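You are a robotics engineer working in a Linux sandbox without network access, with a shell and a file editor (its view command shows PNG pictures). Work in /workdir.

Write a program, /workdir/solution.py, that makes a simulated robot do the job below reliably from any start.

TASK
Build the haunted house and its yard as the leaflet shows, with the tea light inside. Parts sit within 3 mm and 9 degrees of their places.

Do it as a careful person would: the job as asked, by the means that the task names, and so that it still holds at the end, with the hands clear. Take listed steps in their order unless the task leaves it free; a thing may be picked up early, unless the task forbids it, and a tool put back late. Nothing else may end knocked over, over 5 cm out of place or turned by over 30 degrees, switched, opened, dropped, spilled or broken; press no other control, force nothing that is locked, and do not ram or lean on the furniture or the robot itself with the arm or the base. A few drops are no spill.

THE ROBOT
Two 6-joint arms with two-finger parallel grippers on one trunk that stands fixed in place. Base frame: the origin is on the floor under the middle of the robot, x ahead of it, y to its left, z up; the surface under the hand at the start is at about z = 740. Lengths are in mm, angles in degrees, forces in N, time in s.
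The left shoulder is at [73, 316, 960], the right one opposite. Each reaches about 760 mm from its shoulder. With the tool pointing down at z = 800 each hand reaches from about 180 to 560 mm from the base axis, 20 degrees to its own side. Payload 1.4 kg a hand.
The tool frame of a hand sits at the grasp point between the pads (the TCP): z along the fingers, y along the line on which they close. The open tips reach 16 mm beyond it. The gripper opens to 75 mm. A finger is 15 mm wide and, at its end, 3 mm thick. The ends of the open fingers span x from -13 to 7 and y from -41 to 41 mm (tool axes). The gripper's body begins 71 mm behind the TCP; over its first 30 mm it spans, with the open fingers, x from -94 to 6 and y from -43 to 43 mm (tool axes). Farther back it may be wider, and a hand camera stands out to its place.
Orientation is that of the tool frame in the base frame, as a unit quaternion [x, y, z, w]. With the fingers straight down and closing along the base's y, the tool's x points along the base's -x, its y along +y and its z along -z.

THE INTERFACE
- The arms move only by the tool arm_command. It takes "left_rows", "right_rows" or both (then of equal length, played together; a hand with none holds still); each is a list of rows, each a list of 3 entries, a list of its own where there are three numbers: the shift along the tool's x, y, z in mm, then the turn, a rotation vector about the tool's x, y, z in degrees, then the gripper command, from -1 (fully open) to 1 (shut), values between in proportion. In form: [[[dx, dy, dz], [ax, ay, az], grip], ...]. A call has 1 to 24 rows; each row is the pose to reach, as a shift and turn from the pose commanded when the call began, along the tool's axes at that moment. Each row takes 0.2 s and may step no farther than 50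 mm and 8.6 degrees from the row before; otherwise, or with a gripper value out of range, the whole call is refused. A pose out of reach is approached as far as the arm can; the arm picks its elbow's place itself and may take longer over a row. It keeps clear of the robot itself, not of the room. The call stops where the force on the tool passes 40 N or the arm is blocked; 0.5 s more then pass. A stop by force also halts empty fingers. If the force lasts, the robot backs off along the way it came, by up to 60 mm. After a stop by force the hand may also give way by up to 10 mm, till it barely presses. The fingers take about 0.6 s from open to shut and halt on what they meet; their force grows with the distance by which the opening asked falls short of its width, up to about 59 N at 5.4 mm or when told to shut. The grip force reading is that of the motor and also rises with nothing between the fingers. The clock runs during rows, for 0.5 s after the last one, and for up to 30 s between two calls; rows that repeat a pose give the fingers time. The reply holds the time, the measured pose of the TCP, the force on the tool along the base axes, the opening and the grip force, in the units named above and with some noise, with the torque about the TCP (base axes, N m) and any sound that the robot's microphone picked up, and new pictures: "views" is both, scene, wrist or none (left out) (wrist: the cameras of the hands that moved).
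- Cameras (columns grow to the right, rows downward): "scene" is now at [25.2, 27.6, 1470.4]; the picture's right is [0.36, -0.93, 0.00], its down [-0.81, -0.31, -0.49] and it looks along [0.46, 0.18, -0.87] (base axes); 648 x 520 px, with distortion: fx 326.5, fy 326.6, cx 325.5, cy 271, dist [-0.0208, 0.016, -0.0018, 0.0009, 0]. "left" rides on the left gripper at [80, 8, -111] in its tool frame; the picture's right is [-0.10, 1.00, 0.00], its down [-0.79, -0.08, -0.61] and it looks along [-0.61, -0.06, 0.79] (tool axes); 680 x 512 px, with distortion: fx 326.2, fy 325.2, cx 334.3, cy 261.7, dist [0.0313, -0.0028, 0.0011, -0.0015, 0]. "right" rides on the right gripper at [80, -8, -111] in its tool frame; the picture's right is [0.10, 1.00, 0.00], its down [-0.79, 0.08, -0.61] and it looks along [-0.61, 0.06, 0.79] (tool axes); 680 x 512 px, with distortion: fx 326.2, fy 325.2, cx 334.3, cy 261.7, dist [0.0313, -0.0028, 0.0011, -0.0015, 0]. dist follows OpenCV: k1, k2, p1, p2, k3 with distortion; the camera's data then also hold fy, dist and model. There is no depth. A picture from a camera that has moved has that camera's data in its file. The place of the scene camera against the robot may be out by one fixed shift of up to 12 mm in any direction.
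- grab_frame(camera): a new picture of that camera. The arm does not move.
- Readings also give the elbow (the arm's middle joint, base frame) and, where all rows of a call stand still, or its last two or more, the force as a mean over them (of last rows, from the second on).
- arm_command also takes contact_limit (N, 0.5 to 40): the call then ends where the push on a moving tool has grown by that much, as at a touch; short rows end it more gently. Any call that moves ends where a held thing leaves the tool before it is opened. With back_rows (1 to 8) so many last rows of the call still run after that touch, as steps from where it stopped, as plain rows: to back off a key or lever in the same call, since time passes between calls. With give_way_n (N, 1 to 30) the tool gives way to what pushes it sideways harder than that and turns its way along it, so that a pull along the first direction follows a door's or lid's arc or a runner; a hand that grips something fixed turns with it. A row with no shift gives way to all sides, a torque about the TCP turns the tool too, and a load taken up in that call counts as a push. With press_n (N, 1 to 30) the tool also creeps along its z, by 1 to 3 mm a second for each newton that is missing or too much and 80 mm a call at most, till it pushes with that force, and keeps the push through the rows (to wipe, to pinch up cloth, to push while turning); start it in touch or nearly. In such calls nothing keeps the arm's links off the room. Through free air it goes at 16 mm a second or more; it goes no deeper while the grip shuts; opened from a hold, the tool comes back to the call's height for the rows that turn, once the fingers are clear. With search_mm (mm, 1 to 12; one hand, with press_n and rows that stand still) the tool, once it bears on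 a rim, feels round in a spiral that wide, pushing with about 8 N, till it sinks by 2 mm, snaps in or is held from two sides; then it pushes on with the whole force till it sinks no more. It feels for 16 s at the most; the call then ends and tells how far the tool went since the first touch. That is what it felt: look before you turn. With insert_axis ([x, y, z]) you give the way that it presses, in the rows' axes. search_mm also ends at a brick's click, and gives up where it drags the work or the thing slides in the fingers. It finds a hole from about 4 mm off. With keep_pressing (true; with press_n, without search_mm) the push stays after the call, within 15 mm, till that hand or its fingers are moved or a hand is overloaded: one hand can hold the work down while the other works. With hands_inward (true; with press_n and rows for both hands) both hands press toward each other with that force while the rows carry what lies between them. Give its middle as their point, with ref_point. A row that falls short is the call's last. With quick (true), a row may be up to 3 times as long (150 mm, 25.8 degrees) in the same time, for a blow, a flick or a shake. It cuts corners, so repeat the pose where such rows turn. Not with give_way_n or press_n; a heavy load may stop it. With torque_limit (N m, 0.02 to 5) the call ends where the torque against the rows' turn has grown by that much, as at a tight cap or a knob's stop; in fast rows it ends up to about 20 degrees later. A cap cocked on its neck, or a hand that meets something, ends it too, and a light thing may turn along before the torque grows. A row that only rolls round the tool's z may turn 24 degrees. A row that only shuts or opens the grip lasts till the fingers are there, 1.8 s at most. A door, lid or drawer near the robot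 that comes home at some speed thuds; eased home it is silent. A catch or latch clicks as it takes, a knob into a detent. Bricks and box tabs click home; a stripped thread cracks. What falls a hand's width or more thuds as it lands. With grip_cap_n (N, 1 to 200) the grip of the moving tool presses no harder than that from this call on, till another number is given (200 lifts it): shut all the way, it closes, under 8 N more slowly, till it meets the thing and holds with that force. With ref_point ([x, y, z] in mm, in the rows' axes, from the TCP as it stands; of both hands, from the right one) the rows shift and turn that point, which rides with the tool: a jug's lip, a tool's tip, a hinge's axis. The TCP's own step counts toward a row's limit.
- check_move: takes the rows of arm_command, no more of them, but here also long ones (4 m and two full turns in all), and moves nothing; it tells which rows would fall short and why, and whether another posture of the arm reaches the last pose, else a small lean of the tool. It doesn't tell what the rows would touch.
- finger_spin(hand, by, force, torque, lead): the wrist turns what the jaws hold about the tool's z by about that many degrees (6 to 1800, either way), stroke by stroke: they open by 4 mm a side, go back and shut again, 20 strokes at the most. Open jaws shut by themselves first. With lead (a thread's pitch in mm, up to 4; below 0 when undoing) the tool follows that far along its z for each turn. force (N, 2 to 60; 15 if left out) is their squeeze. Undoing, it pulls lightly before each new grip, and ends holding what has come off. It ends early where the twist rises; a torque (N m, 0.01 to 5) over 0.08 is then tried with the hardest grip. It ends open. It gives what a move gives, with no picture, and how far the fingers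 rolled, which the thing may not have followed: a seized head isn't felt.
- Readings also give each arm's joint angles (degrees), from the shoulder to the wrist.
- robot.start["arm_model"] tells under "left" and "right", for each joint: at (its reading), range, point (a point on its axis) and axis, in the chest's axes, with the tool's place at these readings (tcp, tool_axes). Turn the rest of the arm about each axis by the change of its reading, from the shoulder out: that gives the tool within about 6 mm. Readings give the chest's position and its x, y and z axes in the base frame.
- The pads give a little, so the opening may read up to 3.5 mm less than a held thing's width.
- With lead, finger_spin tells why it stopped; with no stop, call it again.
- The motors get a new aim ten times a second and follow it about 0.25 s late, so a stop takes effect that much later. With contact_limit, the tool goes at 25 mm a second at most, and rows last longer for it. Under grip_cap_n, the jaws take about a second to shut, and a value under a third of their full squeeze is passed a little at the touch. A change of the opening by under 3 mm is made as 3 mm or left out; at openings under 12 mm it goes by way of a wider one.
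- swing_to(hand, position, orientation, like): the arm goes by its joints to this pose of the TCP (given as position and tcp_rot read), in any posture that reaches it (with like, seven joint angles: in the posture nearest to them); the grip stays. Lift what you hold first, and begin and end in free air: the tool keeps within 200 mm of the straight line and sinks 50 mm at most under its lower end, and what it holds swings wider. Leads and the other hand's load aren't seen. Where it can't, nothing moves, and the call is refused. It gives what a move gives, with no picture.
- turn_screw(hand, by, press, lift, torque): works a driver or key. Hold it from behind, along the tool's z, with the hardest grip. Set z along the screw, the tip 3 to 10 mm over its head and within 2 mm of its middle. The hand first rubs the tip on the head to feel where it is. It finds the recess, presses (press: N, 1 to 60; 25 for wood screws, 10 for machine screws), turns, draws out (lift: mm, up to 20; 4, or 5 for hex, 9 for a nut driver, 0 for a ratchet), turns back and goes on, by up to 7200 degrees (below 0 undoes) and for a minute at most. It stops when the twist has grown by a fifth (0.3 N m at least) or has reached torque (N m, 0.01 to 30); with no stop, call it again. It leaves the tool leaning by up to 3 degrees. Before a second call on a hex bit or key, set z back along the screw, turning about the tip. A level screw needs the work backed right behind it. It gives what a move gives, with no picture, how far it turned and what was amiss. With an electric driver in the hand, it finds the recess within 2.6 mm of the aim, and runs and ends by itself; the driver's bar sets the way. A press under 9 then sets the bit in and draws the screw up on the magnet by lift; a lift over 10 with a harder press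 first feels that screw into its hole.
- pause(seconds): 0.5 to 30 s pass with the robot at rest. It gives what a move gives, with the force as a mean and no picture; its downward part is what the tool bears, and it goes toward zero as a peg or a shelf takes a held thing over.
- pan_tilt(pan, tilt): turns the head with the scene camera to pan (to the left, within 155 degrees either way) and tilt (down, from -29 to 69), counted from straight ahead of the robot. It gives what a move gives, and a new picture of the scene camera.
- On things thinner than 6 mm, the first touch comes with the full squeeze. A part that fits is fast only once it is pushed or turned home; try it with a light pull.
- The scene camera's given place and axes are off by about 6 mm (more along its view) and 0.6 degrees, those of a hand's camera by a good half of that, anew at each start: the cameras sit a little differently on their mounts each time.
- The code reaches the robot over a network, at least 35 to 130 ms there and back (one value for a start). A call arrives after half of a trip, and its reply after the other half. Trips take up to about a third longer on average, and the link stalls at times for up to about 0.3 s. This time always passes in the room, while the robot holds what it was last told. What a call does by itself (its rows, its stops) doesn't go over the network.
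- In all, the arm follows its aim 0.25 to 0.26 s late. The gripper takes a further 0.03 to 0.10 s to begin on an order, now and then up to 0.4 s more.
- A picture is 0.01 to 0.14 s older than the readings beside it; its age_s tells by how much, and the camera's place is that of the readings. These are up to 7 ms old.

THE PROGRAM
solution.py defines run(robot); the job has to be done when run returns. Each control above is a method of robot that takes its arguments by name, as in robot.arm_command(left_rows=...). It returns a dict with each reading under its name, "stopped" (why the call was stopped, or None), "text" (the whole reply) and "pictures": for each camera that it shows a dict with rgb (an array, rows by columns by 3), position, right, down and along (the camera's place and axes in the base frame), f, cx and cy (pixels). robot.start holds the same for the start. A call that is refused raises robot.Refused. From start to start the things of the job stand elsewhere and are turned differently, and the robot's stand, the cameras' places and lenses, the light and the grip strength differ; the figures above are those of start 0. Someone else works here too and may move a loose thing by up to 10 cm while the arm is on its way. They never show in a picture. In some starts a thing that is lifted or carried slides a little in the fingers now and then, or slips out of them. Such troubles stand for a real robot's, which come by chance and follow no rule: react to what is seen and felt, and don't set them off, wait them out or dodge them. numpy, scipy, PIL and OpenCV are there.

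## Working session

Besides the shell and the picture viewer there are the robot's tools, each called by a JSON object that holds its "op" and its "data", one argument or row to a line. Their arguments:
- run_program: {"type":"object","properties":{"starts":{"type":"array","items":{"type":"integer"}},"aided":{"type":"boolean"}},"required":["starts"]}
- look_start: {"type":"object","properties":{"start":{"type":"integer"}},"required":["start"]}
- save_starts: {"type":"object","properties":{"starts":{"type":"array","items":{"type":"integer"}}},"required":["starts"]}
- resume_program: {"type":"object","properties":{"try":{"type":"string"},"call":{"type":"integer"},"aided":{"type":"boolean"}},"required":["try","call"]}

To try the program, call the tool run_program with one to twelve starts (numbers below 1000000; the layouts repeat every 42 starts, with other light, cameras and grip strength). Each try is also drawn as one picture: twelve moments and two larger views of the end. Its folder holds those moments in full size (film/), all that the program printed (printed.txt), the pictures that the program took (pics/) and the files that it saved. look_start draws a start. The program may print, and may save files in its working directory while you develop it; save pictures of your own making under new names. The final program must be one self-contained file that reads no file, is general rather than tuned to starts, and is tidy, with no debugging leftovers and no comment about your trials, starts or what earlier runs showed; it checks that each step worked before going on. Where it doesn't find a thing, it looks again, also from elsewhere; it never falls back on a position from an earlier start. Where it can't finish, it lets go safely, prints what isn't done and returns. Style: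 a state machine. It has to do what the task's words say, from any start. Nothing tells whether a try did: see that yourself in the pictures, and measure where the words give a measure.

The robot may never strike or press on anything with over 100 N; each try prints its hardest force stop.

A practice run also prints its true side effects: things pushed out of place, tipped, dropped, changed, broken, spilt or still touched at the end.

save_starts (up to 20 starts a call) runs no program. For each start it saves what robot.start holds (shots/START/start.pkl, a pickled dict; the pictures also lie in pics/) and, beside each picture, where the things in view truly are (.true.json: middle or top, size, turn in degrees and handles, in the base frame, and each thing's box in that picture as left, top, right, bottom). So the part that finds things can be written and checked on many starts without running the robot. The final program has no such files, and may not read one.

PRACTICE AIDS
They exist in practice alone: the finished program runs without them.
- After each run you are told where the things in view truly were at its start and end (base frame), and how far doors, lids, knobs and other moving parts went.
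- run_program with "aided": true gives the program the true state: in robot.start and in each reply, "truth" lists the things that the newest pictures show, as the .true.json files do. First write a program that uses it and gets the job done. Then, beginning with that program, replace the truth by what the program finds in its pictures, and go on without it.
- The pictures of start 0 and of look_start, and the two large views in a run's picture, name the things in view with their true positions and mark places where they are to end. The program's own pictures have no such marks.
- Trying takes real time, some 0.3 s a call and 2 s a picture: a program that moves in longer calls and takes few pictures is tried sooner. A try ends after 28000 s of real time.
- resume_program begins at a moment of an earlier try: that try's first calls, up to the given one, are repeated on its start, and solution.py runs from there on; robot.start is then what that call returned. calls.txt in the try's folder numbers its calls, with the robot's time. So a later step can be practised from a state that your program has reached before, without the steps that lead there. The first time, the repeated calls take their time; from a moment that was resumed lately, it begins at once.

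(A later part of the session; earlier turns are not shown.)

```bash
cd /workdir/dev/src; cat 45_eyes.py 50_moving.py 60_planning.py
```

```text
class Eyes:
    def __init__(self, robot, belief, rng):
        self.robot, self.belief, self.rng = robot, belief, rng
        self.lenses = {camera: Lens(data) for camera, data in robot.start["pictures"].items()}

    def take(self, camera):
        return Picture(camera, self.robot.grab_frame(camera=camera)["pictures"][camera])

    def match(self, picture, edges, relation, least_share, floor=None, learn=True):
        """Fit edges to a picture and, if they are found there, learn from it. None if they are not in view."""
        T, H, prior = self.belief.predict(relation)
        if len(edges) < 12 or edges.in_picture(picture, T)[2].sum() < 8:
            return None
        fit = fine_fit(picture, edges, T, prior, coarse_fit(picture, edges, T, prior, self.rng))
        fit.found = fit.share > least_share and fit.surprise < 60
        if fit.found and learn:
            if floor is not None:
                gained = inv(fit.covariance) - inv(prior)
                fit.covariance = inv(inv(prior) + gained @ inv(np.eye(6) + np.diag(np.square(floor)) @ gained))
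            self.belief.learn(relation, H, prior, fit.pose, fit.covariance)
        return fit

    def fingers(self, picture):
        hand = picture.camera
        return self.match(picture, finger_edges(self.belief.arms[hand].opening),
                          lambda x: inv(self.belief.mount(hand, x)), 0.5)

    def thing(self, picture, name, with_children=False, least_share=0.5, learn=True):
        belief, room = self.belief, Room(self.belief)
        view = belief.camera(picture)
        names = [name] + (belief.children(name) if with_children else [])
        edges = Edges.join([room.edges_seen(part, view, picture.camera, picture).moved(
            inv(room.poses[name]) @ room.poses[part]) for part in names])
        return self.match(picture, edges, lambda x: inv(belief.camera(picture, x)) @ belief.pose(name, x),
                          least_share, [0.4] * 3 + [0.15] * 3 if len(names) > 1 else None, learn)

    def likely_poses(self, picture, name, area, level, yaws, count, apart):
        """The upright poses within an area that fit a picture best, judged coarsely."""
        belief = self.belief
        view, middle = belief.camera(picture), np.mean(area, 0)
        parts = [(name, np.eye(4))] + [(child, belief.local(child)) for child in belief.children(name)]
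        blur = 8 if kind_of(name) in ("base", "rack") else 4
        step = 0.65 * blur * norm(view[:3, 3] - (*middle, level)) / picture.focal[0]
        spots = np.array([shift(x, y, level) for x in np.arange(area[0][0], area[1][0], step)
                          for y in np.arange(area[0][1], area[1][1], step)])
        poses, scores = [], []
        for yaw in yaws:
            eye = inv(flat(*middle, level, yaw)) @ view
            edges = Edges.join([facing_edges(SHAPES[kind_of(part)], (inv(local) @ eye)[:3, 3]).moved(local)
                                for part, local in parts])
            poses.append(spots @ turn(2, yaw))
            scores.append(edge_scores(picture, edges, inv(view) @ poses[-1], blur, 20 * blur))
        poses, scores, best = np.concatenate(poses), np.concatenate(scores), []
        for _ in range(count):
            best.append(poses[scores.argmax()])
            scores[norm(poses[:, :2, 3] - best[-1][:2, 3]) < apart] = -9
        return best

    def choose(self, picture, name, poses, spread, least_share=0.5):
        """Put a thing at the one of several poses where it fits the picture best; tells whether one fits."""
        rated = []
        for pose in poses:
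            self.belief.put(name, None, pose, spread)
            fit = self.thing(picture, name, True, least_share, learn=False)
            if fit:
                rated.append((fit.share * min(fit.amount, 30), self.belief.camera(picture) @ fit.pose, pose))
        if rated:
            _, seen, pose = max(rated, key=lambda entry: entry[0])
            self.belief.put(name, None, flat(*seen[:2, 3], pose[2, 3], heading(seen)), spread)
        return bool(rated) and bool(self.thing(picture, name, True, least_share - 0.1))

    def viewpoints(self, hand, target, distances, count=5000, elevations=(12, 90)):
        """Reachable tool poses from which the hand's camera has a point in its clear field."""
        rng, mount = self.rng, camera_mount(hand)
        rise = np.degrees(np.arcsin(rng.uniform(*np.sin(np.radians(elevations)), count)))
        views = (shift(*target) @ turn(2, rng.uniform(0, 360, count)) @ turn(0, 90 + rise)
                 @ twist(np.outer(-rng.uniform(*distances, count), np.eye(6)[2]))
                 @ turn(2, rng.uniform(0, 360, count)) @ turn(0, -rng.uniform(8, 20, count)))
        tools = views @ inv(mount)
        postures = backward(hand, tools)
        good = slack(postures) > 7
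        return tools[good], views[good], postures[good]

    def best_views(self, hand, target, names, distances, elevations=(12, 90), facing=None, room=None, margin=18):
        """Free tool poses that show the named things, the most telling first."""
        room = room or Room(self.belief)
        tools, views, postures = self.viewpoints(hand, target, distances, elevations=elevations)
        effort = norm((postures - room.postures[hand]) * (1, 1, 1, 0.5, 0.5, 0.3)) / 100
        aslant = 0 if facing is None else 1 - abs(unit(views[:, :3, 3] - target) @ facing)
        order = np.argsort(0.5 * effort + 2 * aslant + self.rng.uniform(0, 1, len(tools)))
        free = []
        for batch in np.array_split(order[:600], 12):
            if len(free) < 24 and len(batch):
                free += list(batch[room.clearance(hand, tools[batch], rough=True) > margin])
        rated = []
        for i in free[:24]:
            room.suppose(hand, tools[i])
            gain = sum(self.gain(room, name, views[i], hand) for name in names)
            rated.append((gain - effort[i], i))
        return [tools[i] for _, i in sorted(rated, reverse=True)]

    def gain(self, room, name, view, camera):
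        """How much a picture would tell about where a thing is."""
        lens, T = self.lenses[camera], inv(view) @ room.poses[name]
        edges = room.edges_seen(name, view, camera, lens)
        if len(edges) < 12:
            return -5.0
        _, normals, weights = edges.in_picture(lens, T)
        J = np.einsum("ni,nia->na", normals, pixel_jacobian(lens, edges, T))
        J *= np.maximum(self.belief.spread(name), [0.3] * 3 + [0.1] * 3)
        return np.linalg.slogdet(np.eye(6) + (J.T * weights) @ J / (0.35 + weights.sum() / 300))[1] / 2
# --------------------------------------------------------------------------
# Moving the arms
# --------------------------------------------------------------------------

STICTION = np.array([0.09, 0.42, 0.22, 0.2, 0.1, 0.3])  # how far each joint trails its command while it moves
STIFFNESS = np.array([80, 80, 80, 12, 10, 10]) * 1000 * math.pi / 180  # N mm per degree


class Trouble(Exception):
    """A step did not go as it should."""


def between(A, B, step=40.0, turn_step=7.0):
    """Poses on the straight way from A to B, without A."""
    d = untwist(inv(A) @ B)
    count = max(1, math.ceil(norm(d[:3]) / step), math.ceil(norm(d[3:]) / turn_step))
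    return list(A @ twist(np.arange(1, count + 1)[:, None] / count * d))


class Arms:
    def __init__(self, robot, belief, rng):
        self.robot, self.belief, self.rng = robot, belief, rng
        belief.read(robot.start)
        self.aims = {hand: arm.reading for hand, arm in belief.arms.items()}
        self.grips = {hand: -1.0 for hand in SIDE}

    def play(self, hand, aims, **options):
        """Lead a hand through poses given as the arm reads them; ends early at a stop."""
        for first in range(0, len(aims), 24):
            some = aims[first:first + 24]
            steps = untwist(inv(self.aims[hand]) @ np.array(some))
            rows = [[list(map(float, step[:3])), list(map(float, step[3:])), self.grips[hand]] for step in steps]
            reply = self.robot.arm_command(**{hand + "_rows": rows}, **options)
            self.belief.read(reply)
            cut_short = reply["stopped"] or any("reach" in key for key in reply)
            self.aims[hand] = self.belief.arms[hand].reading if cut_short else some[-1]
            if cut_short:
                print("  the", hand, "arm stopped:", reply["stopped"] or [reply[key] for key in reply if "reach" in key])
                break
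        reply["cut short"] = bool(cut_short)
        return reply

    def jaws(self, hand, opening, **options):
        self.grips[hand] = 1 - 2 * opening / FULL_OPENING
        return self.play(hand, [self.aims[hand]] * 2, **options)

    def travel(self, hand, goal, step=45.0):
        """Go round all obstacles to a true tool pose."""
        posture = backward(hand, self.belief.reading_for(hand, goal))
        if slack(posture) < 0:
            raise Trouble("out of reach")
        self.travel_to_posture(hand, posture, step)

    def travel_to_posture(self, hand, posture, step=45.0):
        route = Room(self.belief).route(hand, posture, self.rng)
        if route is None:
            raise Trouble("no free way for the " + hand + " arm")
        aims, last = [self.aims[hand]], np.nan_to_num(backward(hand, self.aims[hand]))
        for q in route:
            fine = forward(hand, last + np.linspace(0, 1, 41)[:, None] * (q - last))
            distances, angles = gap(fine[:-1], fine[1:])
            along = np.r_[0, np.cumsum(np.maximum(distances / step, angles / 7.5))]
            parts = np.interp(np.linspace(0, along[-1], math.ceil(along[-1]) + 2)[1:], along, np.linspace(0, 1, 41))
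            aims += list(forward(hand, last + parts[:, None] * (q - last)))
            aims.append(aims[-1])
            last = q
        if self.play(hand, aims[1:])["cut short"]:
            raise Trouble("the " + hand + " arm was stopped on its way")

    def lead(self, hand, goal):
        """The command that brings the tool to a true pose in spite of the joints' friction."""
        wanted = backward(hand, self.belief.reading_for(hand, goal))
        if slack(wanted) < -1:
            raise Trouble("out of reach")
        missing = wanted - backward(hand, self.belief.arms[hand].reading)
        return forward(hand, wanted + STICTION * np.clip(missing / 0.08, -1, 1))

    def slide(self, hand, goal, step=15.0, **options):
        """Go straight to a true tool pose."""
        return self.play(hand, between(self.aims[hand], self.lead(hand, goal), step, 3.0), **options)

    def bearing(self, hand, goal, force, point):
        """The command under which the tool, held at a true pose, exerts a force at a point."""
        wanted = backward(hand, self.belief.reading_for(hand, goal))
        if slack(wanted) < -1:
            raise Trouble("out of reach")
        moved = apply(forward(hand, wanted + np.vstack([np.zeros(6), 0.01 * np.eye(6)])), apply(inv(goal), [point]))[:, 0]
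        torques = (moved[1:] - moved[0]) @ force / math.radians(0.01)
        return forward(hand, wanted + torques / STIFFNESS)
# --------------------------------------------------------------------------
# Planning: which hand takes a piece, how, and whether it is set down on the way
# --------------------------------------------------------------------------

BACK_OFF = 38.0  # from a grasp along the fingers
TAKING_GAP, LEAVING_GAP = 17.0, 9.5  # how much wider than the piece the jaws open
STOP_COST, NO_WAY = 5.0, 60.0


def strain(margin, least, ample):
    """Cost of a small margin: nothing if it is ample, infinite below the least."""
    return np.where(margin < least, np.inf, 4 * np.clip((ample - margin) / (ample - least), 0, 1)**2)


def jaw_gap(grasp, taking):
    return min(grasp.width + (TAKING_GAP if taking else LEAVING_GAP), FULL_OPENING)


class Station:
    """One hand with one piece at one pose: what each grasp costs there.

    Each grasp may be used in a few manners: when taking, with the plate leaning by its play in the slot;
    when leaving, hooked in from either side.
    """

    def __init__(self, room, name, hand, spot, pose, taking):
        self.room, self.name, self.hand, self.spot, self.pose, self.taking = room, name, hand, spot, pose, taking
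        self.grasps = GRASPS[kind_of(name)]
        if taking:
            self.manners = (0.0, 2.5, -2.5) if spot.joint == "slot" else (0.0,)
        else:
            self.manners = (0,) if spot.joint in ("lap", "flat") else (1, -1)
        self.tools, self.roomy, self.known = None, np.full((len(self.grasps), len(self.manners)), np.nan), {}

    def _tools(self):
        """Tool poses in the board's frame, by grasp, manner and moment."""
        grips, mouth, tools = np.array([grasp.pose for grasp in self.grasps]), shift(z=self.spot.stroke), []
        for manner in self.manners:
            seat = self.pose @ turn(0, manner * self.taking)
            moments = [seat @ grips, seat @ grips @ shift(z=-BACK_OFF), seat @ mouth @ shift(z=12) @ grips]
            if manner and not self.taking:
                edge, _, lean, dip = hooking(self.name, self.spot.joint, manner)
                moments.append(seat @ mouth @ leaning(edge, lean, dip, (0, 0, -2)) @ grips)
            tools.append(np.stack(moments, 1))
        return np.stack(tools, 1)

    def costs(self, boards):
        """Cost of each grasp and its best manner, with the boards at these poses."""
        board = boards.get(self.spot.board, np.eye(4))
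        key = board.tobytes()
            self.tools = self._tools() if self.tools is None else self.tools
            costs, usable = np.full(self.roomy.shape, np.inf), ~np.isinf(self.roomy)
            if usable.any():
                postures = backward(self.hand, board @ self.tools[usable]) - self.room.belief.zeros(self.hand)
                costs[usable] = strain(slack(postures).min(1), 2.0, 11.0)
            self._measure_room(np.isfinite(costs) & np.isnan(self.roomy))
            costs = np.nan_to_num(costs + self.roomy, nan=np.inf, posinf=np.inf) + np.abs(self.manners) * self.taking * 0.6
            self.known[key] = costs.min(1), costs.argmin(1)

    def _measure_room(self, wanted):
        board = self.room.poses.get(self.spot.board, np.eye(4))
        for opening in {jaw_gap(grasp, self.taking) for grasp in self.grasps}:
            some = wanted & np.array([[jaw_gap(grasp, self.taking) == opening] for grasp in self.grasps])
            if some.any():
                points = apply(board @ self.tools[some], hand_skin(self.hand, opening))
                least = self.room.distances(points.reshape(-1, 3), [self.name]).reshape(len(points), -1).min(1)
                self.roomy[some] = strain(least, 0.4, 1.5) if self.spot.joint == "recess" else strain(least, 2.0, 9.0)

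    def way(self, boards, grasp):
        """The tool's poses in the room, for one grasp in its best manner, and that manner."""
        manner = self.costs(boards)[1][grasp]
        return boards.get(self.spot.board, np.eye(4)) @ self.tools[grasp, manner], self.manners[manner]


@dataclass
class Hop:
    """A piece is taken at one station and left at another."""
    cost: float
    index: int  # of the grasp
    start: Station
    end: Station


def hops_between(starts, ends, boards, extra=0.0):
    hops = []
    for start in starts:
        costs = start.costs(boards)[0] + [grasp.cost for grasp in start.grasps]
        for end in (end for end in ends if end.hand == start.hand and np.isfinite(costs).any()):
            total = costs + end.costs(boards)[0] + extra + turned_cost(start, end, boards)
            hops += [Hop(total[i], i, start, end) for i in np.argsort(total)[:3] if np.isfinite(total[i])]
    return sorted(hops, key=lambda hop: hop.cost)


def turned_cost(start, end, boards):
    """A plate keeps the face that it showed in its rack to the front, if that comes cheap."""
    return 0.5 * (end.spot is LEAFLET[end.name] and end.pose[:3, 0] @ end.spot.place[:3, 0] < 0)


class Ways:
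    """The ways to take a piece to its place: directly, or by setting it down once where it can be held anew."""

    def __init__(self, room, name, source, stops):
        def stations(spot, poses, taking):
            return [Station(room, name, hand, spot, pose, taking) for pose in poses for hand in SIDE]

        self.name, self.source = name, stations(source, [source.place], True)
        self.goal = stations(LEAFLET[name], poses_at(LEAFLET[name], name), False)
        self.stops = [(stations(spot, [pose], False), stations(spot, [pose], True))
                      for spot in stops for pose in poses_at(spot, name)]

    def hops(self, boards, thorough=False):
        """The first hops of all the ways, the cheapest first."""
        hops = hops_between(self.source, self.goal, boards)
        if thorough or not hops or hops[0].cost > STOP_COST + 2:
            for arrive, leave in self.stops:
                onward = hops_between(leave, self.goal, boards)
                if onward:
                    hops += hops_between(self.source, arrive, boards, STOP_COST + onward[0].cost)
        return sorted(hops, key=lambda hop: hop.cost)

    def cost(self, boards):
        """Of the cheapest way; where there is none, it still tells which end is out of reach."""
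        hops = self.hops(boards)
        if hops:
            return hops[0].cost
        return NO_WAY * (1 + sum(all(np.isinf(station.costs(boards)[0]).all() for station in ends)
                                 for ends in (self.source, self.goal)))


def footprint(name, pose):
    box = SHAPES[kind_of(name)][0].box
    return apply(pose, block(box[:, 0], box[:, 1], (0,)))[[0, 2, 3, 1], :2]


def apart(a, b):
    """The widest gap between two convex outlines along one of their sides' normals; negative if they overlap."""
    normals = unit(np.vstack([np.roll(outline, 1, 0) - outline for outline in (a, b)])) @ [[0, 1], [-1, 0]]
    a, b = a @ normals.T, b @ normals.T
    return np.maximum(a.min(0) - b.max(0), b.min(0) - a.max(0)).max()


class Planner:
    def __init__(self, belief, spots):
        self.belief, self.spots = belief, spots

    def boards(self):
        return {name: self.belief.pose(name) for name in ("base",) + RACKS}

    def stops(self, room, name, spots):
        """Free spots where a piece can be set down for a while."""
        if name in LOOSE:
            stops = [Spot("base", shift(x, y), "flat", 0) for x, y in ((58, -55), (-50, -58), (0, -58), (72, 50))]
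            stops += [Spot("right rack", shift(x, y), "flat", 0) for x in (-70, 0, 70) for y in (-88, -45)]
            return [spot for spot in stops if self.lies_free(room, name, spot)]
        taken = [spot for other, spot in spots.items() if other != name]
        stops = [spot for owner, spot in [*LEAFLET.items(), *STOCK.items()]
                 if spot.joint == "slot" and spot is not LEAFLET[name] and spot not in taken
                 and half_foot(owner) >= half_foot(name)]
        return [spot for spot in stops if room.distances(apply(
            room.poses[spot.board] @ spot.place, SKINS[kind_of(name)]), [name, spot.board]).min() > 3]

    @staticmethod
    def lies_free(room, name, spot):
        skin = apply(room.poses[spot.board] @ np.array(poses_at(spot, name)), SKINS[kind_of(name)])
        return room.distances(skin.reshape(-1, 3), [name, spot.board]).min() > 4

    def ways(self, name, room=None, spots=None):
        room, spots = room or Room(self.belief), spots or self.spots
        source = spots[name]
        source = replace(source, place=inv(room.poses.get(source.board, np.eye(4))) @ room.poses[name])
        return Ways(room, name, source, self.stops(room, name, spots))

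    def clear(self, hop, boards):
        """Whether the whole arm has room at both ends of a hop."""
        for station in (hop.start, hop.end):
            opening = jaw_gap(station.grasps[hop.index], station.taking)
            tools = station.way(boards, hop.index)[0]
            if Room(self.belief).clearance(station.hand, tools, opening, [station.name], alone=True).min() < 0.3:
                return False
        return True

    def next_hop(self, name, avoid=(), aside=False):
        """The best hop for a piece, other than with the hands and grasps to avoid; `aside` sets it down only."""
        boards, ways = self.boards(), self.ways(name)
        for thorough in (False, True):
            hops = ways.hops(boards, thorough)
            if aside:
                hops = hops_between(ways.source, [station for arrive, _ in ways.stops for station in arrive], boards)
            hops.sort(key=lambda hop: hop.cost + 2.0 * list(avoid).count((hop.start.hand, hop.index)))
            for hop in hops[:40]:
                if self.clear(hop, boards):
                    return hop
        raise Trouble("no way to take the " + name + " to its place")

    def all_ways(self, todo):
        """The ways for the pieces still to do, each in the room as it will be at its turn."""
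        room, spots, ways = Room(self.belief), dict(self.spots), []
        for name in todo:
            ways.append(self.ways(name, room, spots))
            room = copy.copy(room)
            room.poses = room.poses | {name: room.poses["base"] @ LEAFLET[name].place}
            spots[name] = LEAFLET[name]
        return ways

    def slides(self, board, shifts, turns, front):
        """Poses to which a board can slide without meeting another or leaving the table, each with a cost."""
        boards, slides = self.boards(), []
        here = boards.pop(board)
        others = [footprint(name, pose) for name, pose in boards.items()]
        least = [min(4.0, apart(footprint(board, here), other)) - 0.1 for other in others]
        for (x, y), yaw in itertools.product(shifts, turns):
            way = [flat(here[0, 3] + part * x, here[1, 3] + part * y, TOP, heading(here) + part * yaw) for part in (0.3, 0.6, 1)]
            if way[-1][0, 3] > front + 50 and all(apart(footprint(board, pose), other) > room
                                                  for pose in way for other, room in zip(others, least)):
                overhang = max(0.0, front + 110 - way[-1][0, 3])
                slides.append((STOP_COST + math.hypot(x, y) / 60 + abs(yaw) / 20 + overhang / 15, way[-1]))
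        return sorted(slides, key=lambda slide: slide[0])

    def handle(self, board, goal):
        """The best way to hold a board all along a slide, as a hop of the board or of a plate in it."""
        room, boards, hops = Room(self.belief), self.boards(), []
        names = [board] if board == "base" else self.belief.children(board)
        for name, hand in itertools.product(names, SIDE):
            pose = inv(boards[board]) @ room.poses[name]
            station = Station(room, name, hand, Spot(board, pose, "flat", 0), pose, True)
            costs = station.costs(boards)[0] + station.costs(boards | {board: goal})[0]
            costs = costs + [grasp.cost + norm((pose @ grasp.pose)[:3, 3]) / 60 for grasp in station.grasps]
            hops += [Hop(costs[i], i, station, station) for i in np.argsort(costs)[:3] if np.isfinite(costs[i])]
        hops.sort(key=lambda hop: hop.cost)
        return next((hop for hop in hops if self.clear(hop, boards)), None)

    def best_slide(self, board, slides, ways):
        """The slide that makes the rest of the job cheapest, with its handle; None if it is best left."""
        boards = self.boards()
        costs = [way.cost(boards) for way in ways]
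        ways = [ways[i] for i in np.argsort(costs)[::-1]]
        best, bar = None, sum(costs)
        for total, pose in slides:
            for way in ways:
                total += way.cost(boards | {board: pose}) if total < bar else 0
            handle = self.handle(board, pose) if total < bar else None
            if handle:
                best, bar = (pose, handle), total
        return best
```

```bash
cd /workdir/dev; cat exp.py harness.py load.py t_scene.py build.sh show.py; cat ../solution.py; ls ../runs
```

```text
from harness import *
PARK=np.array([-45,-10,100,70,90,0.])
def look(A,E,hand,target,dist,pref=None,elev=(35,90),margin=25):
    B=A.belief; tools,views,qs=E.viewpoints(hand,target,dist,elevations=elev)
    cost=norm(qs-B.arms[hand].joints)*0.02 if pref is None else pref(tools,views,qs)
    o=np.argsort(cost)[:120]; room=Room(B); ok=o[room.clearance(hand,tools[o])>margin]
    A.travel(hand,tools[ok[0]]); return E.take(hand)
def resume(robot,run,name):
    R=Counted(robot); B,A,E,n=restore(glob.glob(f'/workdir/runs/{run}*/{name}.pkl')[0],R); R.n=n
    return R,B,A,E
def jac(h,q):
    T=forward(h,q); Ts=forward(h,q+0.01*np.eye(6))
    return np.c_[(Ts[:,:3,3]-T[:3,3])/1000, Rotation.from_matrix(Ts[:,:3,:3]@T[:3,:3].T).as_rotvec()].T/np.radians(0.01)
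def lag(A,h): return backward(h,A.aims[h])-backward(h,A.belief.arms[h].reading)
def boot(robot,k=None):
    R=Counted(robot); B=Belief(); rng=np.random.default_rng(0); A=Arms(R,B,rng); E=Eyes(R,B,rng)
    F=true_frames(robot.start['truth'])
    for n in ('base','left rack','right rack'): B.put(n,None,F[n],[1,1,.1,.05,.05,.5])
    for r in STOCK:
        for n,(x,y,yaw) in STOCK[r].items(): B.put(n,r,flat(x,y,-RACK_DEPTH,yaw),[.5,.2,.2,.5,.2,.2])
    A.travel_to_posture(OTHER[k],PARK)
    for h in [k]:
        for k in range(4):
            want=rng.uniform([-60,0,40,-30,40,-90],[60,70,130,80,140,90])
            p=look(A,E,h,F['base'][:3,3],(260,330),lambda t,v,q:norm((q-want)*(0,1,1,1,1,1)),(45,90))
            if k<2: E.fingers(p)
            E.thing(p,'base')
            for r in STOCK: E.thing(p,r,True)
    return R,B,A,E
def servo(A,h,goal,tol=0.5,n=6):
    for i in range(n):
        G=goal(); A.slide(h,G); e=untwist(inv(G)@A.belief.pose(h))
        if abs(e[1])<tol and norm(e[:3])<2*tol+.3: break
    return e
def pick(A,E,h,name,G,rack):
    B=A.belief; goal=lambda:B.pose(name)@G
    A.grips[h]=1-2*26/75
    A.travel(h,shift(z=55)@goal()); p=E.take(h); E.thing(p,rack,True); E.thing(p,name)
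    A.slide(h,goal()); p=E.take(h); E.fingers(p); E.thing(p,rack,True); E.thing(p,name)
    print('at grasp',servo(A,h,goal))
    A.jaws(h,0); L=inv(B.pose(h))@B.pose(name); d=untwist(G@L); d[[1,3,5]]=0
    B.put(name,h,inv(G)@twist(d),[.7,.25,.7,.3,.7,.3]); print('width',B.arms[h].opening)
    A.slide(h,shift(z=20)@B.pose(h),5); A.slide(h,shift(z=50)@B.pose(h))
"""development only: counts calls, logs fits, saves checkpoints"""
from load import *
class Counted:
    def __init__(s,robot,n=0): s._r=robot; s.n=n; s.start=robot.start; s.Refused=robot.Refused; s.last=robot.start; s.log=[]; s.real=[]
    def __getattr__(s,k):
        f=getattr(s._r,k)
        def g(*a,**kw):
            t=time.time(); r=f(*a,**kw); s.n+=1; s.last=r; s.real.append((s.n,k,r.get('t'),time.time()-t))
            if 'truth' in r: s.truth=r['truth']
            s.log.append((s.n,k,kw,{a:b for a,b in r.items() if a not in('pictures','text')}))
            return r
        return g
def save(obj,name):
    class P(pickle.Pickler):
        def persistent_id(s,o): return 'robot' if isinstance(o,Counted) else None
    P(open(name,'wb')).dump(obj)
def restore(name,robot):
    class U(pickle.Unpickler):
        def persistent_load(s,p): return robot
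    return U(open(name,'rb')).load()
VERBOSE=[True]
_match=Eyes.match; _thing=Eyes.thing; _take=Eyes.take
def take(self,camera,*a,**k):
    p=_take(self,camera,*a,**k); p.n=self.robot.n; return p
def thing(self,picture,name,*a,**k):
    self.label=name
    try: return _thing(self,picture,name,*a,**k)
    finally: self.label='fingers'
def match(self,picture,edges,relation,*a,**k):
    T0=relation(self.belief.x); t=time.time()
    f=_match(self,picture,edges,relation,*a,**k)
    n=getattr(picture,'n',0); label=getattr(self,'label','fingers')
    if f is None:
        if VERBOSE[0]: print(f'    [{n} {picture.camera}] {label}: not in view')
        return f
    if VERBOSE[0]: print(f'    [{n} {picture.camera}] {label}: {"ok" if f.found else "NO"} sh {f.share:.2f} am {f.amount:.0f} su {f.surprise:.0f} d',untwist(inv(T0)@f.pose).round(1))
    picture.im=draw(picture,f.pose,edges,getattr(picture,'im',None),2,(0,255,0) if f.found else (255,0,0))
    cv2.imwrite(f'fit_{n:04d}.jpg',picture.im[...,::-1],[cv2.IMWRITE_JPEG_QUALITY,85])
    return f
Eyes.match,Eyes.thing,Eyes.take=match,thing,take
import glob, sys, pickle, time
sys.path.insert(0,'/workdir/dev')
from core import *
import core
np.set_printoptions(precision=2,suppress=True,linewidth=170)
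from mont import *
def draw(pic,T,edges,im=None,k=2,col=(0,255,0)):
    if im is None: im=cv2.resize(np.uint8(np.clip(pic.rgb,0,255)),None,fx=k,fy=k,interpolation=cv2.INTER_CUBIC)
    px=pic.project(apply(T,edges.points))
    for (u,v),kn in zip(px,edges.known):
        u,v=int(round((u+.5)*k-.5)),int(round((v+.5)*k-.5))
        if 0<=u<im.shape[1]-1 and 0<=v<im.shape[0]-1: im[v:v+k,u:u+k]=col if kn else (0,200,255)
    return im
def orth(pic,T,x0,x1,y0,y1,res,z=0,tick=10):
    X,Y=np.meshgrid(np.arange(x0,x1+1e-6,res),np.arange(y1,y0-1e-6,-res))
    uv=pic.project(apply(T,np.c_[X.ravel(),Y.ravel(),np.full(X.size,z)])).reshape(X.shape+(2,)).astype(np.float32)
    im=np.uint8(np.clip(cv2.remap(pic.rgb,uv[...,0],uv[...,1],cv2.INTER_CUBIC),0,255))
    if tick:
        for x in range(int(np.ceil(x0/tick))*tick,int(x1)+1,tick): im[::5,min(int(round((x-x0)/res)),im.shape[1]-1)]=(255,0,0) if x==0 else (0,160,255)
        for y in range(int(np.ceil(y0/tick))*tick,int(y1)+1,tick): im[min(int(round((y1-y)/res)),im.shape[0]-1),::5]=(255,0,0) if y==0 else (0,160,255)
    return im
def true_frames(t):
    """rack and base poses from a truth list"""
    by=lambda n:[np.array(x['centre'][:2]) for x in t if x['name']==n]
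    out={'base':flat(*t[0]['centre'][:2],752,t[0]['yaw'])}
    names={'left rack':[('left wall',1),('right wall',2),('window gable',3),('door gable',4),('ridge',5),('bat',6),('forked tree',7),('tall tree',8)],
           'right rack':[('left gravestone',9),('right gravestone',10),('ghost',11),('pumpkin',12),('left fence',13),('right fence',14)]}
    for r,l in names.items():
        a=np.array([complex(*STOCK[n].place[:2,3]) for n,i in l]); b=np.array([complex(*t[i]['centre'][:2]) for n,i in l])
        w=((a-a.mean()).conj()*(b-b.mean())).sum(); w/=abs(w); o=b.mean()-w*a.mean()
        out[r]=flat(o.real,o.imag,752,math.degrees(np.angle(w)))
    x=t[15]; out['roof']=flat(*x['centre'][:2],753,x['yaw'])@shift(-4.9)
    return out
def true_start(k):
    import json
    return json.load(open(f'/workdir/shots/{k}/pics/000_scene.true.json'))['things']
def load_pic(path):
    import json
    from PIL import Image
    d={k:np.array(v) if isinstance(v,list) else v for k,v in json.load(open(path[:-4]+'.json')).items()}
    d['rgb']=np.array(Image.open(path)); return Picture(path[:-4].split('_')[-1],d)
import os; os.environ['OMP_NUM_THREADS']='1'; os.environ['OPENBLAS_NUM_THREADS']='1'
from load import *
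cv2.setNumThreads(1)
class R: pass
AREA=((220,-480),(680,560)); TOP=752
ims=[]
for k in map(int,sys.argv[1:]):
    r=R(); r.start=pickle.load(open(f'/workdir/shots/{k}/start.pkl','rb')); B=Belief(); B.read(r.start); E=Eyes(r,B,np.random.default_rng(0))
    p=Picture('scene',r.start['pictures']['scene']); F=true_frames(true_start(k)); t0=time.time(); out=[]; im=None
    for n in ('base','left rack','right rack','left roof board','right roof board','tea light'):
        B.put(n,None,shift(z=-500),[0]*6)
        for c,(x,y,w) in STOCK.get(n,{}).items(): B.put(c,n,flat(x,y,-8,w),[.5,.2,.2,.5,.2,.2])
        if n=='base':
            P=E.likely_poses(p,n,((260,-200),(660,300)),TOP,range(0,360,8),2,60); P=[T@turn(2,a) for T in P for a in (0,90,180,270)]; sp=[8,8,.1,.05,.05,4]
        elif 'rack' in n:
            P=E.likely_poses(p,n,((260,100),(660,560)) if n[0]=='l' else ((260,-480),(660,0)),TOP,range(-114,-65,6),3,40); sp=[8,8,.1,.05,.05,4]
        elif 'roof' in n:
            P=E.likely_poses(p,n,((200,-480),(600,100)),TOP,range(0,180,12),4,40); P=[T@a for T in P for a in (np.eye(4),flat(9,0,0,180)) if n[0]=='l' or norm((T-B.pose('left roof board'))[:2,3])>50]; sp=[5,5,3,4,4,7]
        else:
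            P=E.likely_poses(p,n,((200,-520),(660,100)),TOP-4,[0],6,25); sp=[4,4,5,6,6,0]
        ok=E.choose(p,n,P,sp); f=E.thing(p,n,True,learn=False)
        s=f'{n[:1]}{n.split()[-1][:2] if "roof" not in n else "ro"} {"ok" if ok else "NO"} {f.share if f is not None else 0:.2f}'
        if n in F: s+=' '+str(untwist(inv(F[n])@B.pose(n))[[0,1,5]].round().astype(int))
        out.append(s)
        if ok: im=draw(p,inv(B.camera(p))@B.pose(n),Room(B).edges_seen(n,B.camera(p),'scene',p),im,2)
    print(k,' | '.join(out),f'{time.time()-t0:.1f}s')
    c=(p.project(apply(inv(p.given),[F['base'][:3,3]+(-40,-60,0)]))[0]*2).astype(int)
    if im is not None: ims.append(im[max(c[1]-190,0):c[1]+190,max(c[0]-260,0):c[0]+270])
grid(ims[:12],3)
#!/bin/bash
# concatenates the sources into core.py
cd /workdir/dev
python - <<'PY'
import glob,re
parts=[open(f).read().strip('\n') for f in sorted(glob.glob('src/*.py'))]
open('core.py','w').write('\n\n\n'.join(parts)+'\n')
PY
import sys,cv2,glob,numpy as np
from mont import grid
run=sorted(glob.glob(f'/workdir/runs/{sys.argv[1]}*'))[-1]
ims=[]
for a in sys.argv[2:]:
    if a.startswith('s='): continue
    n,*crop=a.split(':')
    im=cv2.imread(f'{run}/fit_{int(n):04d}.jpg')[...,::-1]
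    if crop:
        x,y,w=map(int,crop[0].split(',')); im=cv2.resize(im[y:y+w*3//4,x:x+w],(800,600),interpolation=cv2.INTER_AREA if w>800 else cv2.INTER_CUBIC)
    else: im=cv2.resize(im,(800,600),interpolation=cv2.INTER_AREA)
    ims.append(im)
s=[float(a[2:]) for a in sys.argv if a.startswith('s=')]
grid(ims,2 if len(ims)<5 and len(ims)>1 else min(3,len(ims)),scale=s[0] if s else (1 if len(ims)<5 else 0.7))
import os; os.environ['OMP_NUM_THREADS']='1'; os.environ['OPENBLAS_NUM_THREADS']='1'
import sys; sys.path.insert(0,'/workdir/dev')
from exp import *
import resource
cv2.setNumThreads(1)
def run(robot):
    S=int(os.getcwd().split('start')[-1]); VERBOSE[0]=False
    h,name,rack,gz,place,half={4:('left','right wall','left rack',62,flat(-77,42,-TAB,90),19),6:('left','right wall','left rack',62,flat(-35,0,-TAB,0),19),
       13:('right','left fence','right rack',35,flat(70,-96,-TAB,0),27),46:('right','left fence','right rack',35,flat(70,-96,-TAB,0),27),
       48:('right','ghost','right rack',50,flat(-85,-52,-TAB,0),12),55:('left','window gable','left rack',100,flat(-35,84,-TAB,0),15),
       88:('right','left gravestone','right rack',36,flat(48,-18,-TAB,0),7.5),97:('left','right wall','left rack',62,flat(7,42,-TAB,90),19)}[S]
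    R,B,A,E=boot(robot,h)
    G=shift(z=gz)@turn(2,0 if h=='left' else 180)@DOWN
    pick(A,E,h,name,G,rack)
    mouth=lambda:B.pose('base')@place@shift(z=TAB)
    tool=lambda T:mouth()@T@inv(B.local(name))
    state=lambda:untwist(inv(mouth())@B.pose(name)).round(1)
    A.travel(h,tool(shift(z=12)),35); p=E.take(h); E.thing(p,'base'); E.thing(p,name)
    rng=np.random.default_rng(S); now=lambda:[r[2] for r in R.real if r[2]][-1]
    def bear(T,fy,fz):
        M=mouth(); return A.bearing(h,tool(T),M[:3,:3]@(0,fy,-fz),M[:3,3])
    def ramp(a,b,n): return list(a@twist(np.arange(1,n+1)[:,None]/n*untwist(inv(a)@b)))
    for trial in range(9):
        mode,tilt,Fz=[('sweep',4,3.5),('lean',3,3.0),('sweep',4,2.3),('sweep',0,3.5)][trial%4] if trial<8 else ('lean',0,3.0)
        off,yaw=rng.uniform(-1.2,1.2),rng.uniform(-.7,.7); up=(half-1.5)*math.sin(math.radians(tilt)); log=[]
        if mode=='sweep':
            P=lambda y,z:shift(0,off+y,z+up)@turn(2,yaw)@turn(1,tilt)
            A.slide(h,tool(P(0,2.5))); t0=now(); s=state(); log.append(('hover',s[1],round(s[2]-up,1)))
            a=A.lead(h,tool(P(0,0))); A.play(h,ramp(A.aims[h],a,1)+ramp(a,bear(P(0,0),0,Fz),2)); s=state(); log.append(('down',s[1],round(s[2]-up,1)))
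            sg=-np.sign(s[1]-off); f=0.35*Fz; k=0; targets=[1.0*sg,-1.4*sg,2.4*sg,-2.6*sg]
            for i in range(9):
                if s[2]-up<-1.7 or k==4: break
                y=targets[k]; d=np.sign(y); b=bear(P(y,0),d*f,Fz); m=ramp(A.aims[h],b,4)[1]
                A.play(h,[m]+ramp(m,b,3)); s=state(); log.append((round(d*f,1),s[1],round(s[2]-up,1)))
                short=d*(y+off-s[1])
                if short<0.4: k+=1; f+=0.1*short
                else: f+=0.4
        else:
            d=1 if (mouth()[:2,1]@(mouth()[:2,3]-SHOULDER[:2]*(1,SIDE[h])))<0 else -1
            P=lambda y,z,lean:shift(0,off+d*y,z+up)@turn(2,yaw)@turn(0,-d*lean)@shift(y=-2*d)@turn(1,tilt)
            A.slide(h,tool(P(0.8,3,12))); t0=now(); s=state(); log.append(('hover',s[1],round(s[2]-up,1)))
            a=A.lead(h,tool(P(0.8,0,12))); b=bear(P(0.8,-.5,12),0,Fz*.8); c=bear(P(2,-1,12),d*2.0,Fz*.8)
            A.play(h,[a]+ramp(a,b,2)+ramp(b,c,3)); s=state(); log.append(('drag',s[1],round(s[2]-up,1)))
            A.play(h,ramp(c,bear(P(2,-2,2),d*1.0,Fz),3)); s=state(); log.append(('up',s[1],round(s[2]-up,1)))
        t1=now(); inn=s[2]-up<-1.7
        if inn: A.play(h,ramp(A.aims[h],bear(shift(0,s[1],-TAB),0,2.5),3)); log.append(('home',*state()))
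        b0=B.pose('base')
        A.slide(h,tool(shift(0,state()[1],4)),6)
        B.loosen('base',[1.5,1.5,0,0,0,.7]); B.loosen(name,[.4,0,.4,0,.7,0]); p=E.take(h); E.thing(p,'base'); E.thing(p,name)
        print(mode,tilt,Fz,f'off {off:.1f} yaw {yaw:.1f}','IN' if inn else 'FAIL',f'{t1-t0:.1f}s',str(log).replace('np.float64','').replace('(','').replace(')','').replace("'",''),'| base',untwist(inv(b0)@B.pose('base'))[[0,1,5]].round(1),'hand',untwist(G@B.local(name))[[0,2,4]].round(1),file=open('log.txt','a'))
    print('rss',resource.getrusage(resource.RUSAGE_SELF).ru_maxrss//1024,'cpu',time.process_time(),'real',sum(r[3] for r in R.real))
002_start1
005_start0
006_start0
006_start4
007_start4
008_start13
008_start4
008_start6
009_start6
010_start4
011_start4
012_start4
013_start4
014_start4
015_start13
015_start4
015_start46
015_start48
015_start55
015_start6
015_start88
015_start97
```

View /workdir/start0/pics/000_scene.png

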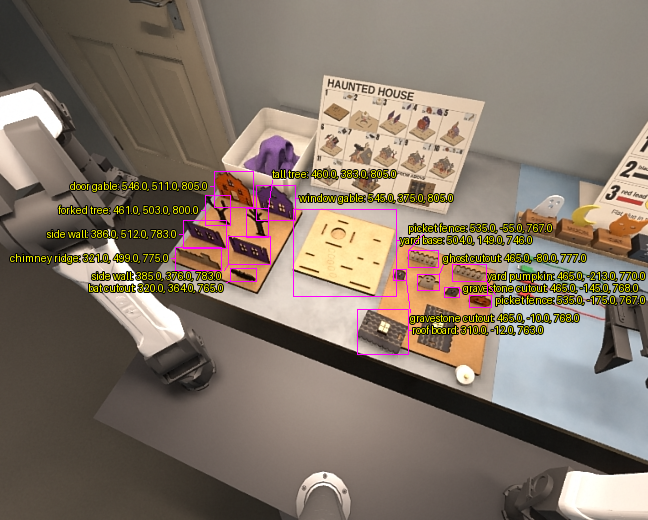

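```bash
cd /workdir; python - <<'E'
import json
t=json.load(open('shots/0/pics/000_scene.true.json'))
print(t.keys())
for x in t['things']: print({k:v for k,v in x.items() if k!='box'})
E
cat runs/015_start4/log.txt | cut -c1-260; ls runs/015_start4; head -30 runs/015_start4/calls.txt | cut -c1-200
```

```text
dict_keys(['time_s', 'things'])
{'name': 'yard base', 'centre': [504.0, 149.0, 746.0], 'size': [228.0, 220.0, 12.0], 'yaw': -89.0, 'tilt': 0, 'foot_top_z': [740.0, 752.0]}
{'name': 'side wall', 'centre': [386.0, 512.0, 783.0], 'size': [108.0, 4.0, 78.0], 'yaw': -90.0, 'tilt': 0, 'foot_top_z': [744.0, 822.0]}
{'name': 'side wall', 'centre': [385.0, 376.0, 783.0], 'size': [108.0, 4.0, 78.0], 'yaw': -90.0, 'tilt': 0, 'foot_top_z': [744.0, 822.0]}
{'name': 'window gable', 'centre': [545.0, 375.0, 805.0], 'size': [108.0, 4.0, 123.0], 'yaw': -90.0, 'tilt': 0, 'foot_top_z': [744.0, 867.0]}
{'name': 'door gable', 'centre': [546.0, 511.0, 805.0], 'size': [108.0, 4.0, 123.0], 'yaw': -90.0, 'tilt': 0, 'foot_top_z': [744.0, 867.0]}
{'name': 'chimney ridge', 'centre': [321.0, 499.0, 775.0], 'size': [127.0, 4.0, 63.0], 'yaw': -90.0, 'tilt': 0, 'foot_top_z': [744.0, 807.0]}
{'name': 'bat cutout', 'centre': [320.0, 364.0, 765.0], 'size': [74.0, 4.0, 42.0], 'yaw': -90.0, 'tilt': 0, 'foot_top_z': [744.0, 786.0]}
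{'name': 'forked tree', 'centre': [461.0, 503.0, 800.0], 'size': [69.0, 4.0, 111.0], 'yaw': -90.0, 'tilt': 0, 'foot_top_z': [744.0, 855.0]}
{'name': 'tall tree', 'centre': [460.0, 383.0, 805.0], 'size': [64.0, 4.0, 122.0], 'yaw': -90.0, 'tilt': 0, 'foot_top_z': [744.0, 866.0]}
{'name': 'gravestone cutout', 'centre': [465.0, -10.0, 768.0], 'size': [27.0, 4.0, 48.0], 'yaw': -90.0, 'tilt': 0, 'foot_top_z': [744.0, 792.0]}
{'name': 'gravestone cutout', 'centre': [465.0, -145.0, 768.0], 'size': [27.0, 4.0, 48.0], 'yaw': -90.0, 'tilt': 0, 'foot_top_z': [744.0, 792.0]}
{'name': 'ghost cutout', 'centre': [465.0, -80.0, 777.0], 'size': [52.0, 4.0, 66.0], 'yaw': -90.0, 'tilt': 0, 'foot_top_z': [744.0, 810.0]}
{'name': 'yard pumpkin', 'centre': [465.0, -213.0, 770.0], 'size': [50.0, 4.0, 52.0], 'yaw': -90.0, 'tilt': 0, 'foot_top_z': [744.0, 796.0]}
{'name': 'picket fence', 'centre': [535.0, -55.0, 767.0], 'size': [73.0, 4.0, 47.0], 'yaw': -90.0, 'tilt': 0, 'foot_top_z': [744.0, 791.0]}
{'name': 'picket fence', 'centre': [535.0, -175.0, 767.0], 'size': [73.0, 4.0, 47.0], 'yaw': -90.0, 'tilt': 0, 'foot_top_z': [744.0, 791.0]}
{'name': 'roof board', 'centre': [310.0, -12.0, 763.0], 'size': [74.0, 104.0, 20.0], 'yaw': 175.0, 'tilt': 0, 'foot_top_z': [753.0, 773.0]}
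sweep 4 3.5 off 1.1 yaw 0.0 FAIL 9.7s [hover, 0.2, 1.0, down, 1.4, -1.2, -1.2, -1.1, -1.1, 1.1, 2.3, -0.9, -1.1, -0.5, -0.7, -1.5, -1.2, -1.0, 1.5, 2.5, -1.1, 1.9, 5.4, -0.9] | base [-0.3 -0.   0.1] hand [ 0.5 -0.2  0.4]
lean 3 3.0 off 1.1 yaw -0.6 FAIL 3.0s [hover, -0.2, 1.2, drag, 4.8, -0.9, up, 8.3, -1.0] | base [ 0.2 -0.1  0. ] hand [ 0.5 -0.3  0.5]
sweep 4 2.3 off 0.3 yaw -0.2 IN 9.7s [hover, 2.0, 0.6, down, 2.5, -0.9, -0.8, 1.0, -0.9, -1.2, -0.9, -0.9, 1.2, 2.3, -1.1, -1.1, -1.2, -1.6, -1.5, -1.6, -1.5, -1.9, -2.1, -1.8, home, 0.5, -0.0, -7.8, -0.1, 0.1, -0.0] | base [-0.4 -0.5 -0.1] hand [ 0.8 -0.4  0.
sweep 0 3.5 off 0.7 yaw -0.5 FAIL 9.7s [hover, -0.5, 2.5, down, 1.1, -1.3, -1.2, -1.2, -1.0, 1.1, 1.2, -1.5, 1.5, 3.7, -0.9, -1.4, -1.6, -1.0, 1.4, 2.1, -1.1, 1.8, 6.9, -1.2] | base [ 0.4 -0.1  0. ] hand [ 0.8 -0.5  0.1]
sweep 4 3.5 off 0.9 yaw 0.1 FAIL 8.3s [hover, 3.0, 1.7, down, 0.9, -1.6, -1.2, -0.3, -1.1, 1.2, 2.4, -1.4, -1.2, -0.2, -1.3, -1.6, -1.6, -1.3, 1.6, 3.2, -1.4] | base [-0.3  0.3  0. ] hand [ 0.9 -0.6  0.1]
lean 3 3.0 off 1.0 yaw -0.0 IN 3.1s [hover, -0.1, 0.7, drag, 4.9, -1.5, up, 7.6, -1.8, home, 1.1, 5.6, -1.2, -0.8, 0.0, -0.2] | base [ 0.1 -0.2 -0. ] hand [ 0.9 -0.6  0.2]
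sweep 4 2.3 off -0.2 yaw 0.4 IN 9.7s [hover, 2.5, 1.3, down, 0.3, -1.4, -0.8, -1.3, -1.4, 0.8, 0.7, -1.5, 1.2, 5.4, -1.6, -0.8, 2.9, -1.3, -1.2, -2.1, -1.4, -1.6, -2.5, -2.1, home, 0.2, -0.6, -7.6, -0.1, 0.2, -0.0] | base [ 0.4 -0.5  0.1] hand [ 1.4 -0.8 -0.3]
sweep 0 3.5 off 1.2 yaw -0.2 IN 2.7s [hover, 0.6, 2.7, down, 0.8, -1.0, 1.2, 9.6, -5.0, home, -0.1, 9.3, -5.2, 0.4, 0.1, -0.1] | base [-0.5  0.3 -0.1] hand [ 1.6 -0.5  0.2]
lean 0 3.0 off 1.1 yaw 0.6 IN 3.0s [hover, 1.8, 3.0, drag, 7.2, -4.7, up, 11.6, -5.0, home, -0.8, 11.4, -4.8, -0.6, 0.0, 0.3] | base [ 0.3 -0.4 -0. ] hand [2.1 0.5 0.1]
calls.txt
film
film.png
fit_0003.jpg
fit_0005.jpg
fit_0007.jpg
fit_0009.jpg
fit_0011.jpg
fit_0013.jpg
fit_0021.jpg
fit_0031.jpg
fit_0036.jpg
fit_0047.jpg
fit_0057.jpg
fit_0066.jpg
fit_0072.jpg
fit_0083.jpg
fit_0089.jpg
fit_0095.jpg
log.txt
pics
printed.txt
solution.py
1 3.3 s arm_command
2 5.5 s arm_command
3 5.6 s grab_frame
4 11.7 s arm_command
5 11.8 s grab_frame
6 13.8 s arm_command
7 13.9 s grab_frame
8 19.7 s arm_command
9 19.8 s grab_frame
10 25.2 s arm_command
11 25.3 s grab_frame
12 27.2 s arm_command
13 27.3 s grab_frame
14 28.5 s arm_command
15 29.3 s arm_command
16 30.1 s arm_command
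17 31.3 s arm_command
18 32.9 s arm_command
19 34.3 s arm_command
20 37.8 s arm_command
21 38.0 s grab_frame
22 39.5 s arm_command
23 40.7 s arm_command
24 42.2 s arm_command
25 43.6 s arm_command
26 45.0 s arm_command
27 46.4 s arm_command
28 47.8 s arm_command
29 49.2 s arm_command
30 50.6 s arm_command
```

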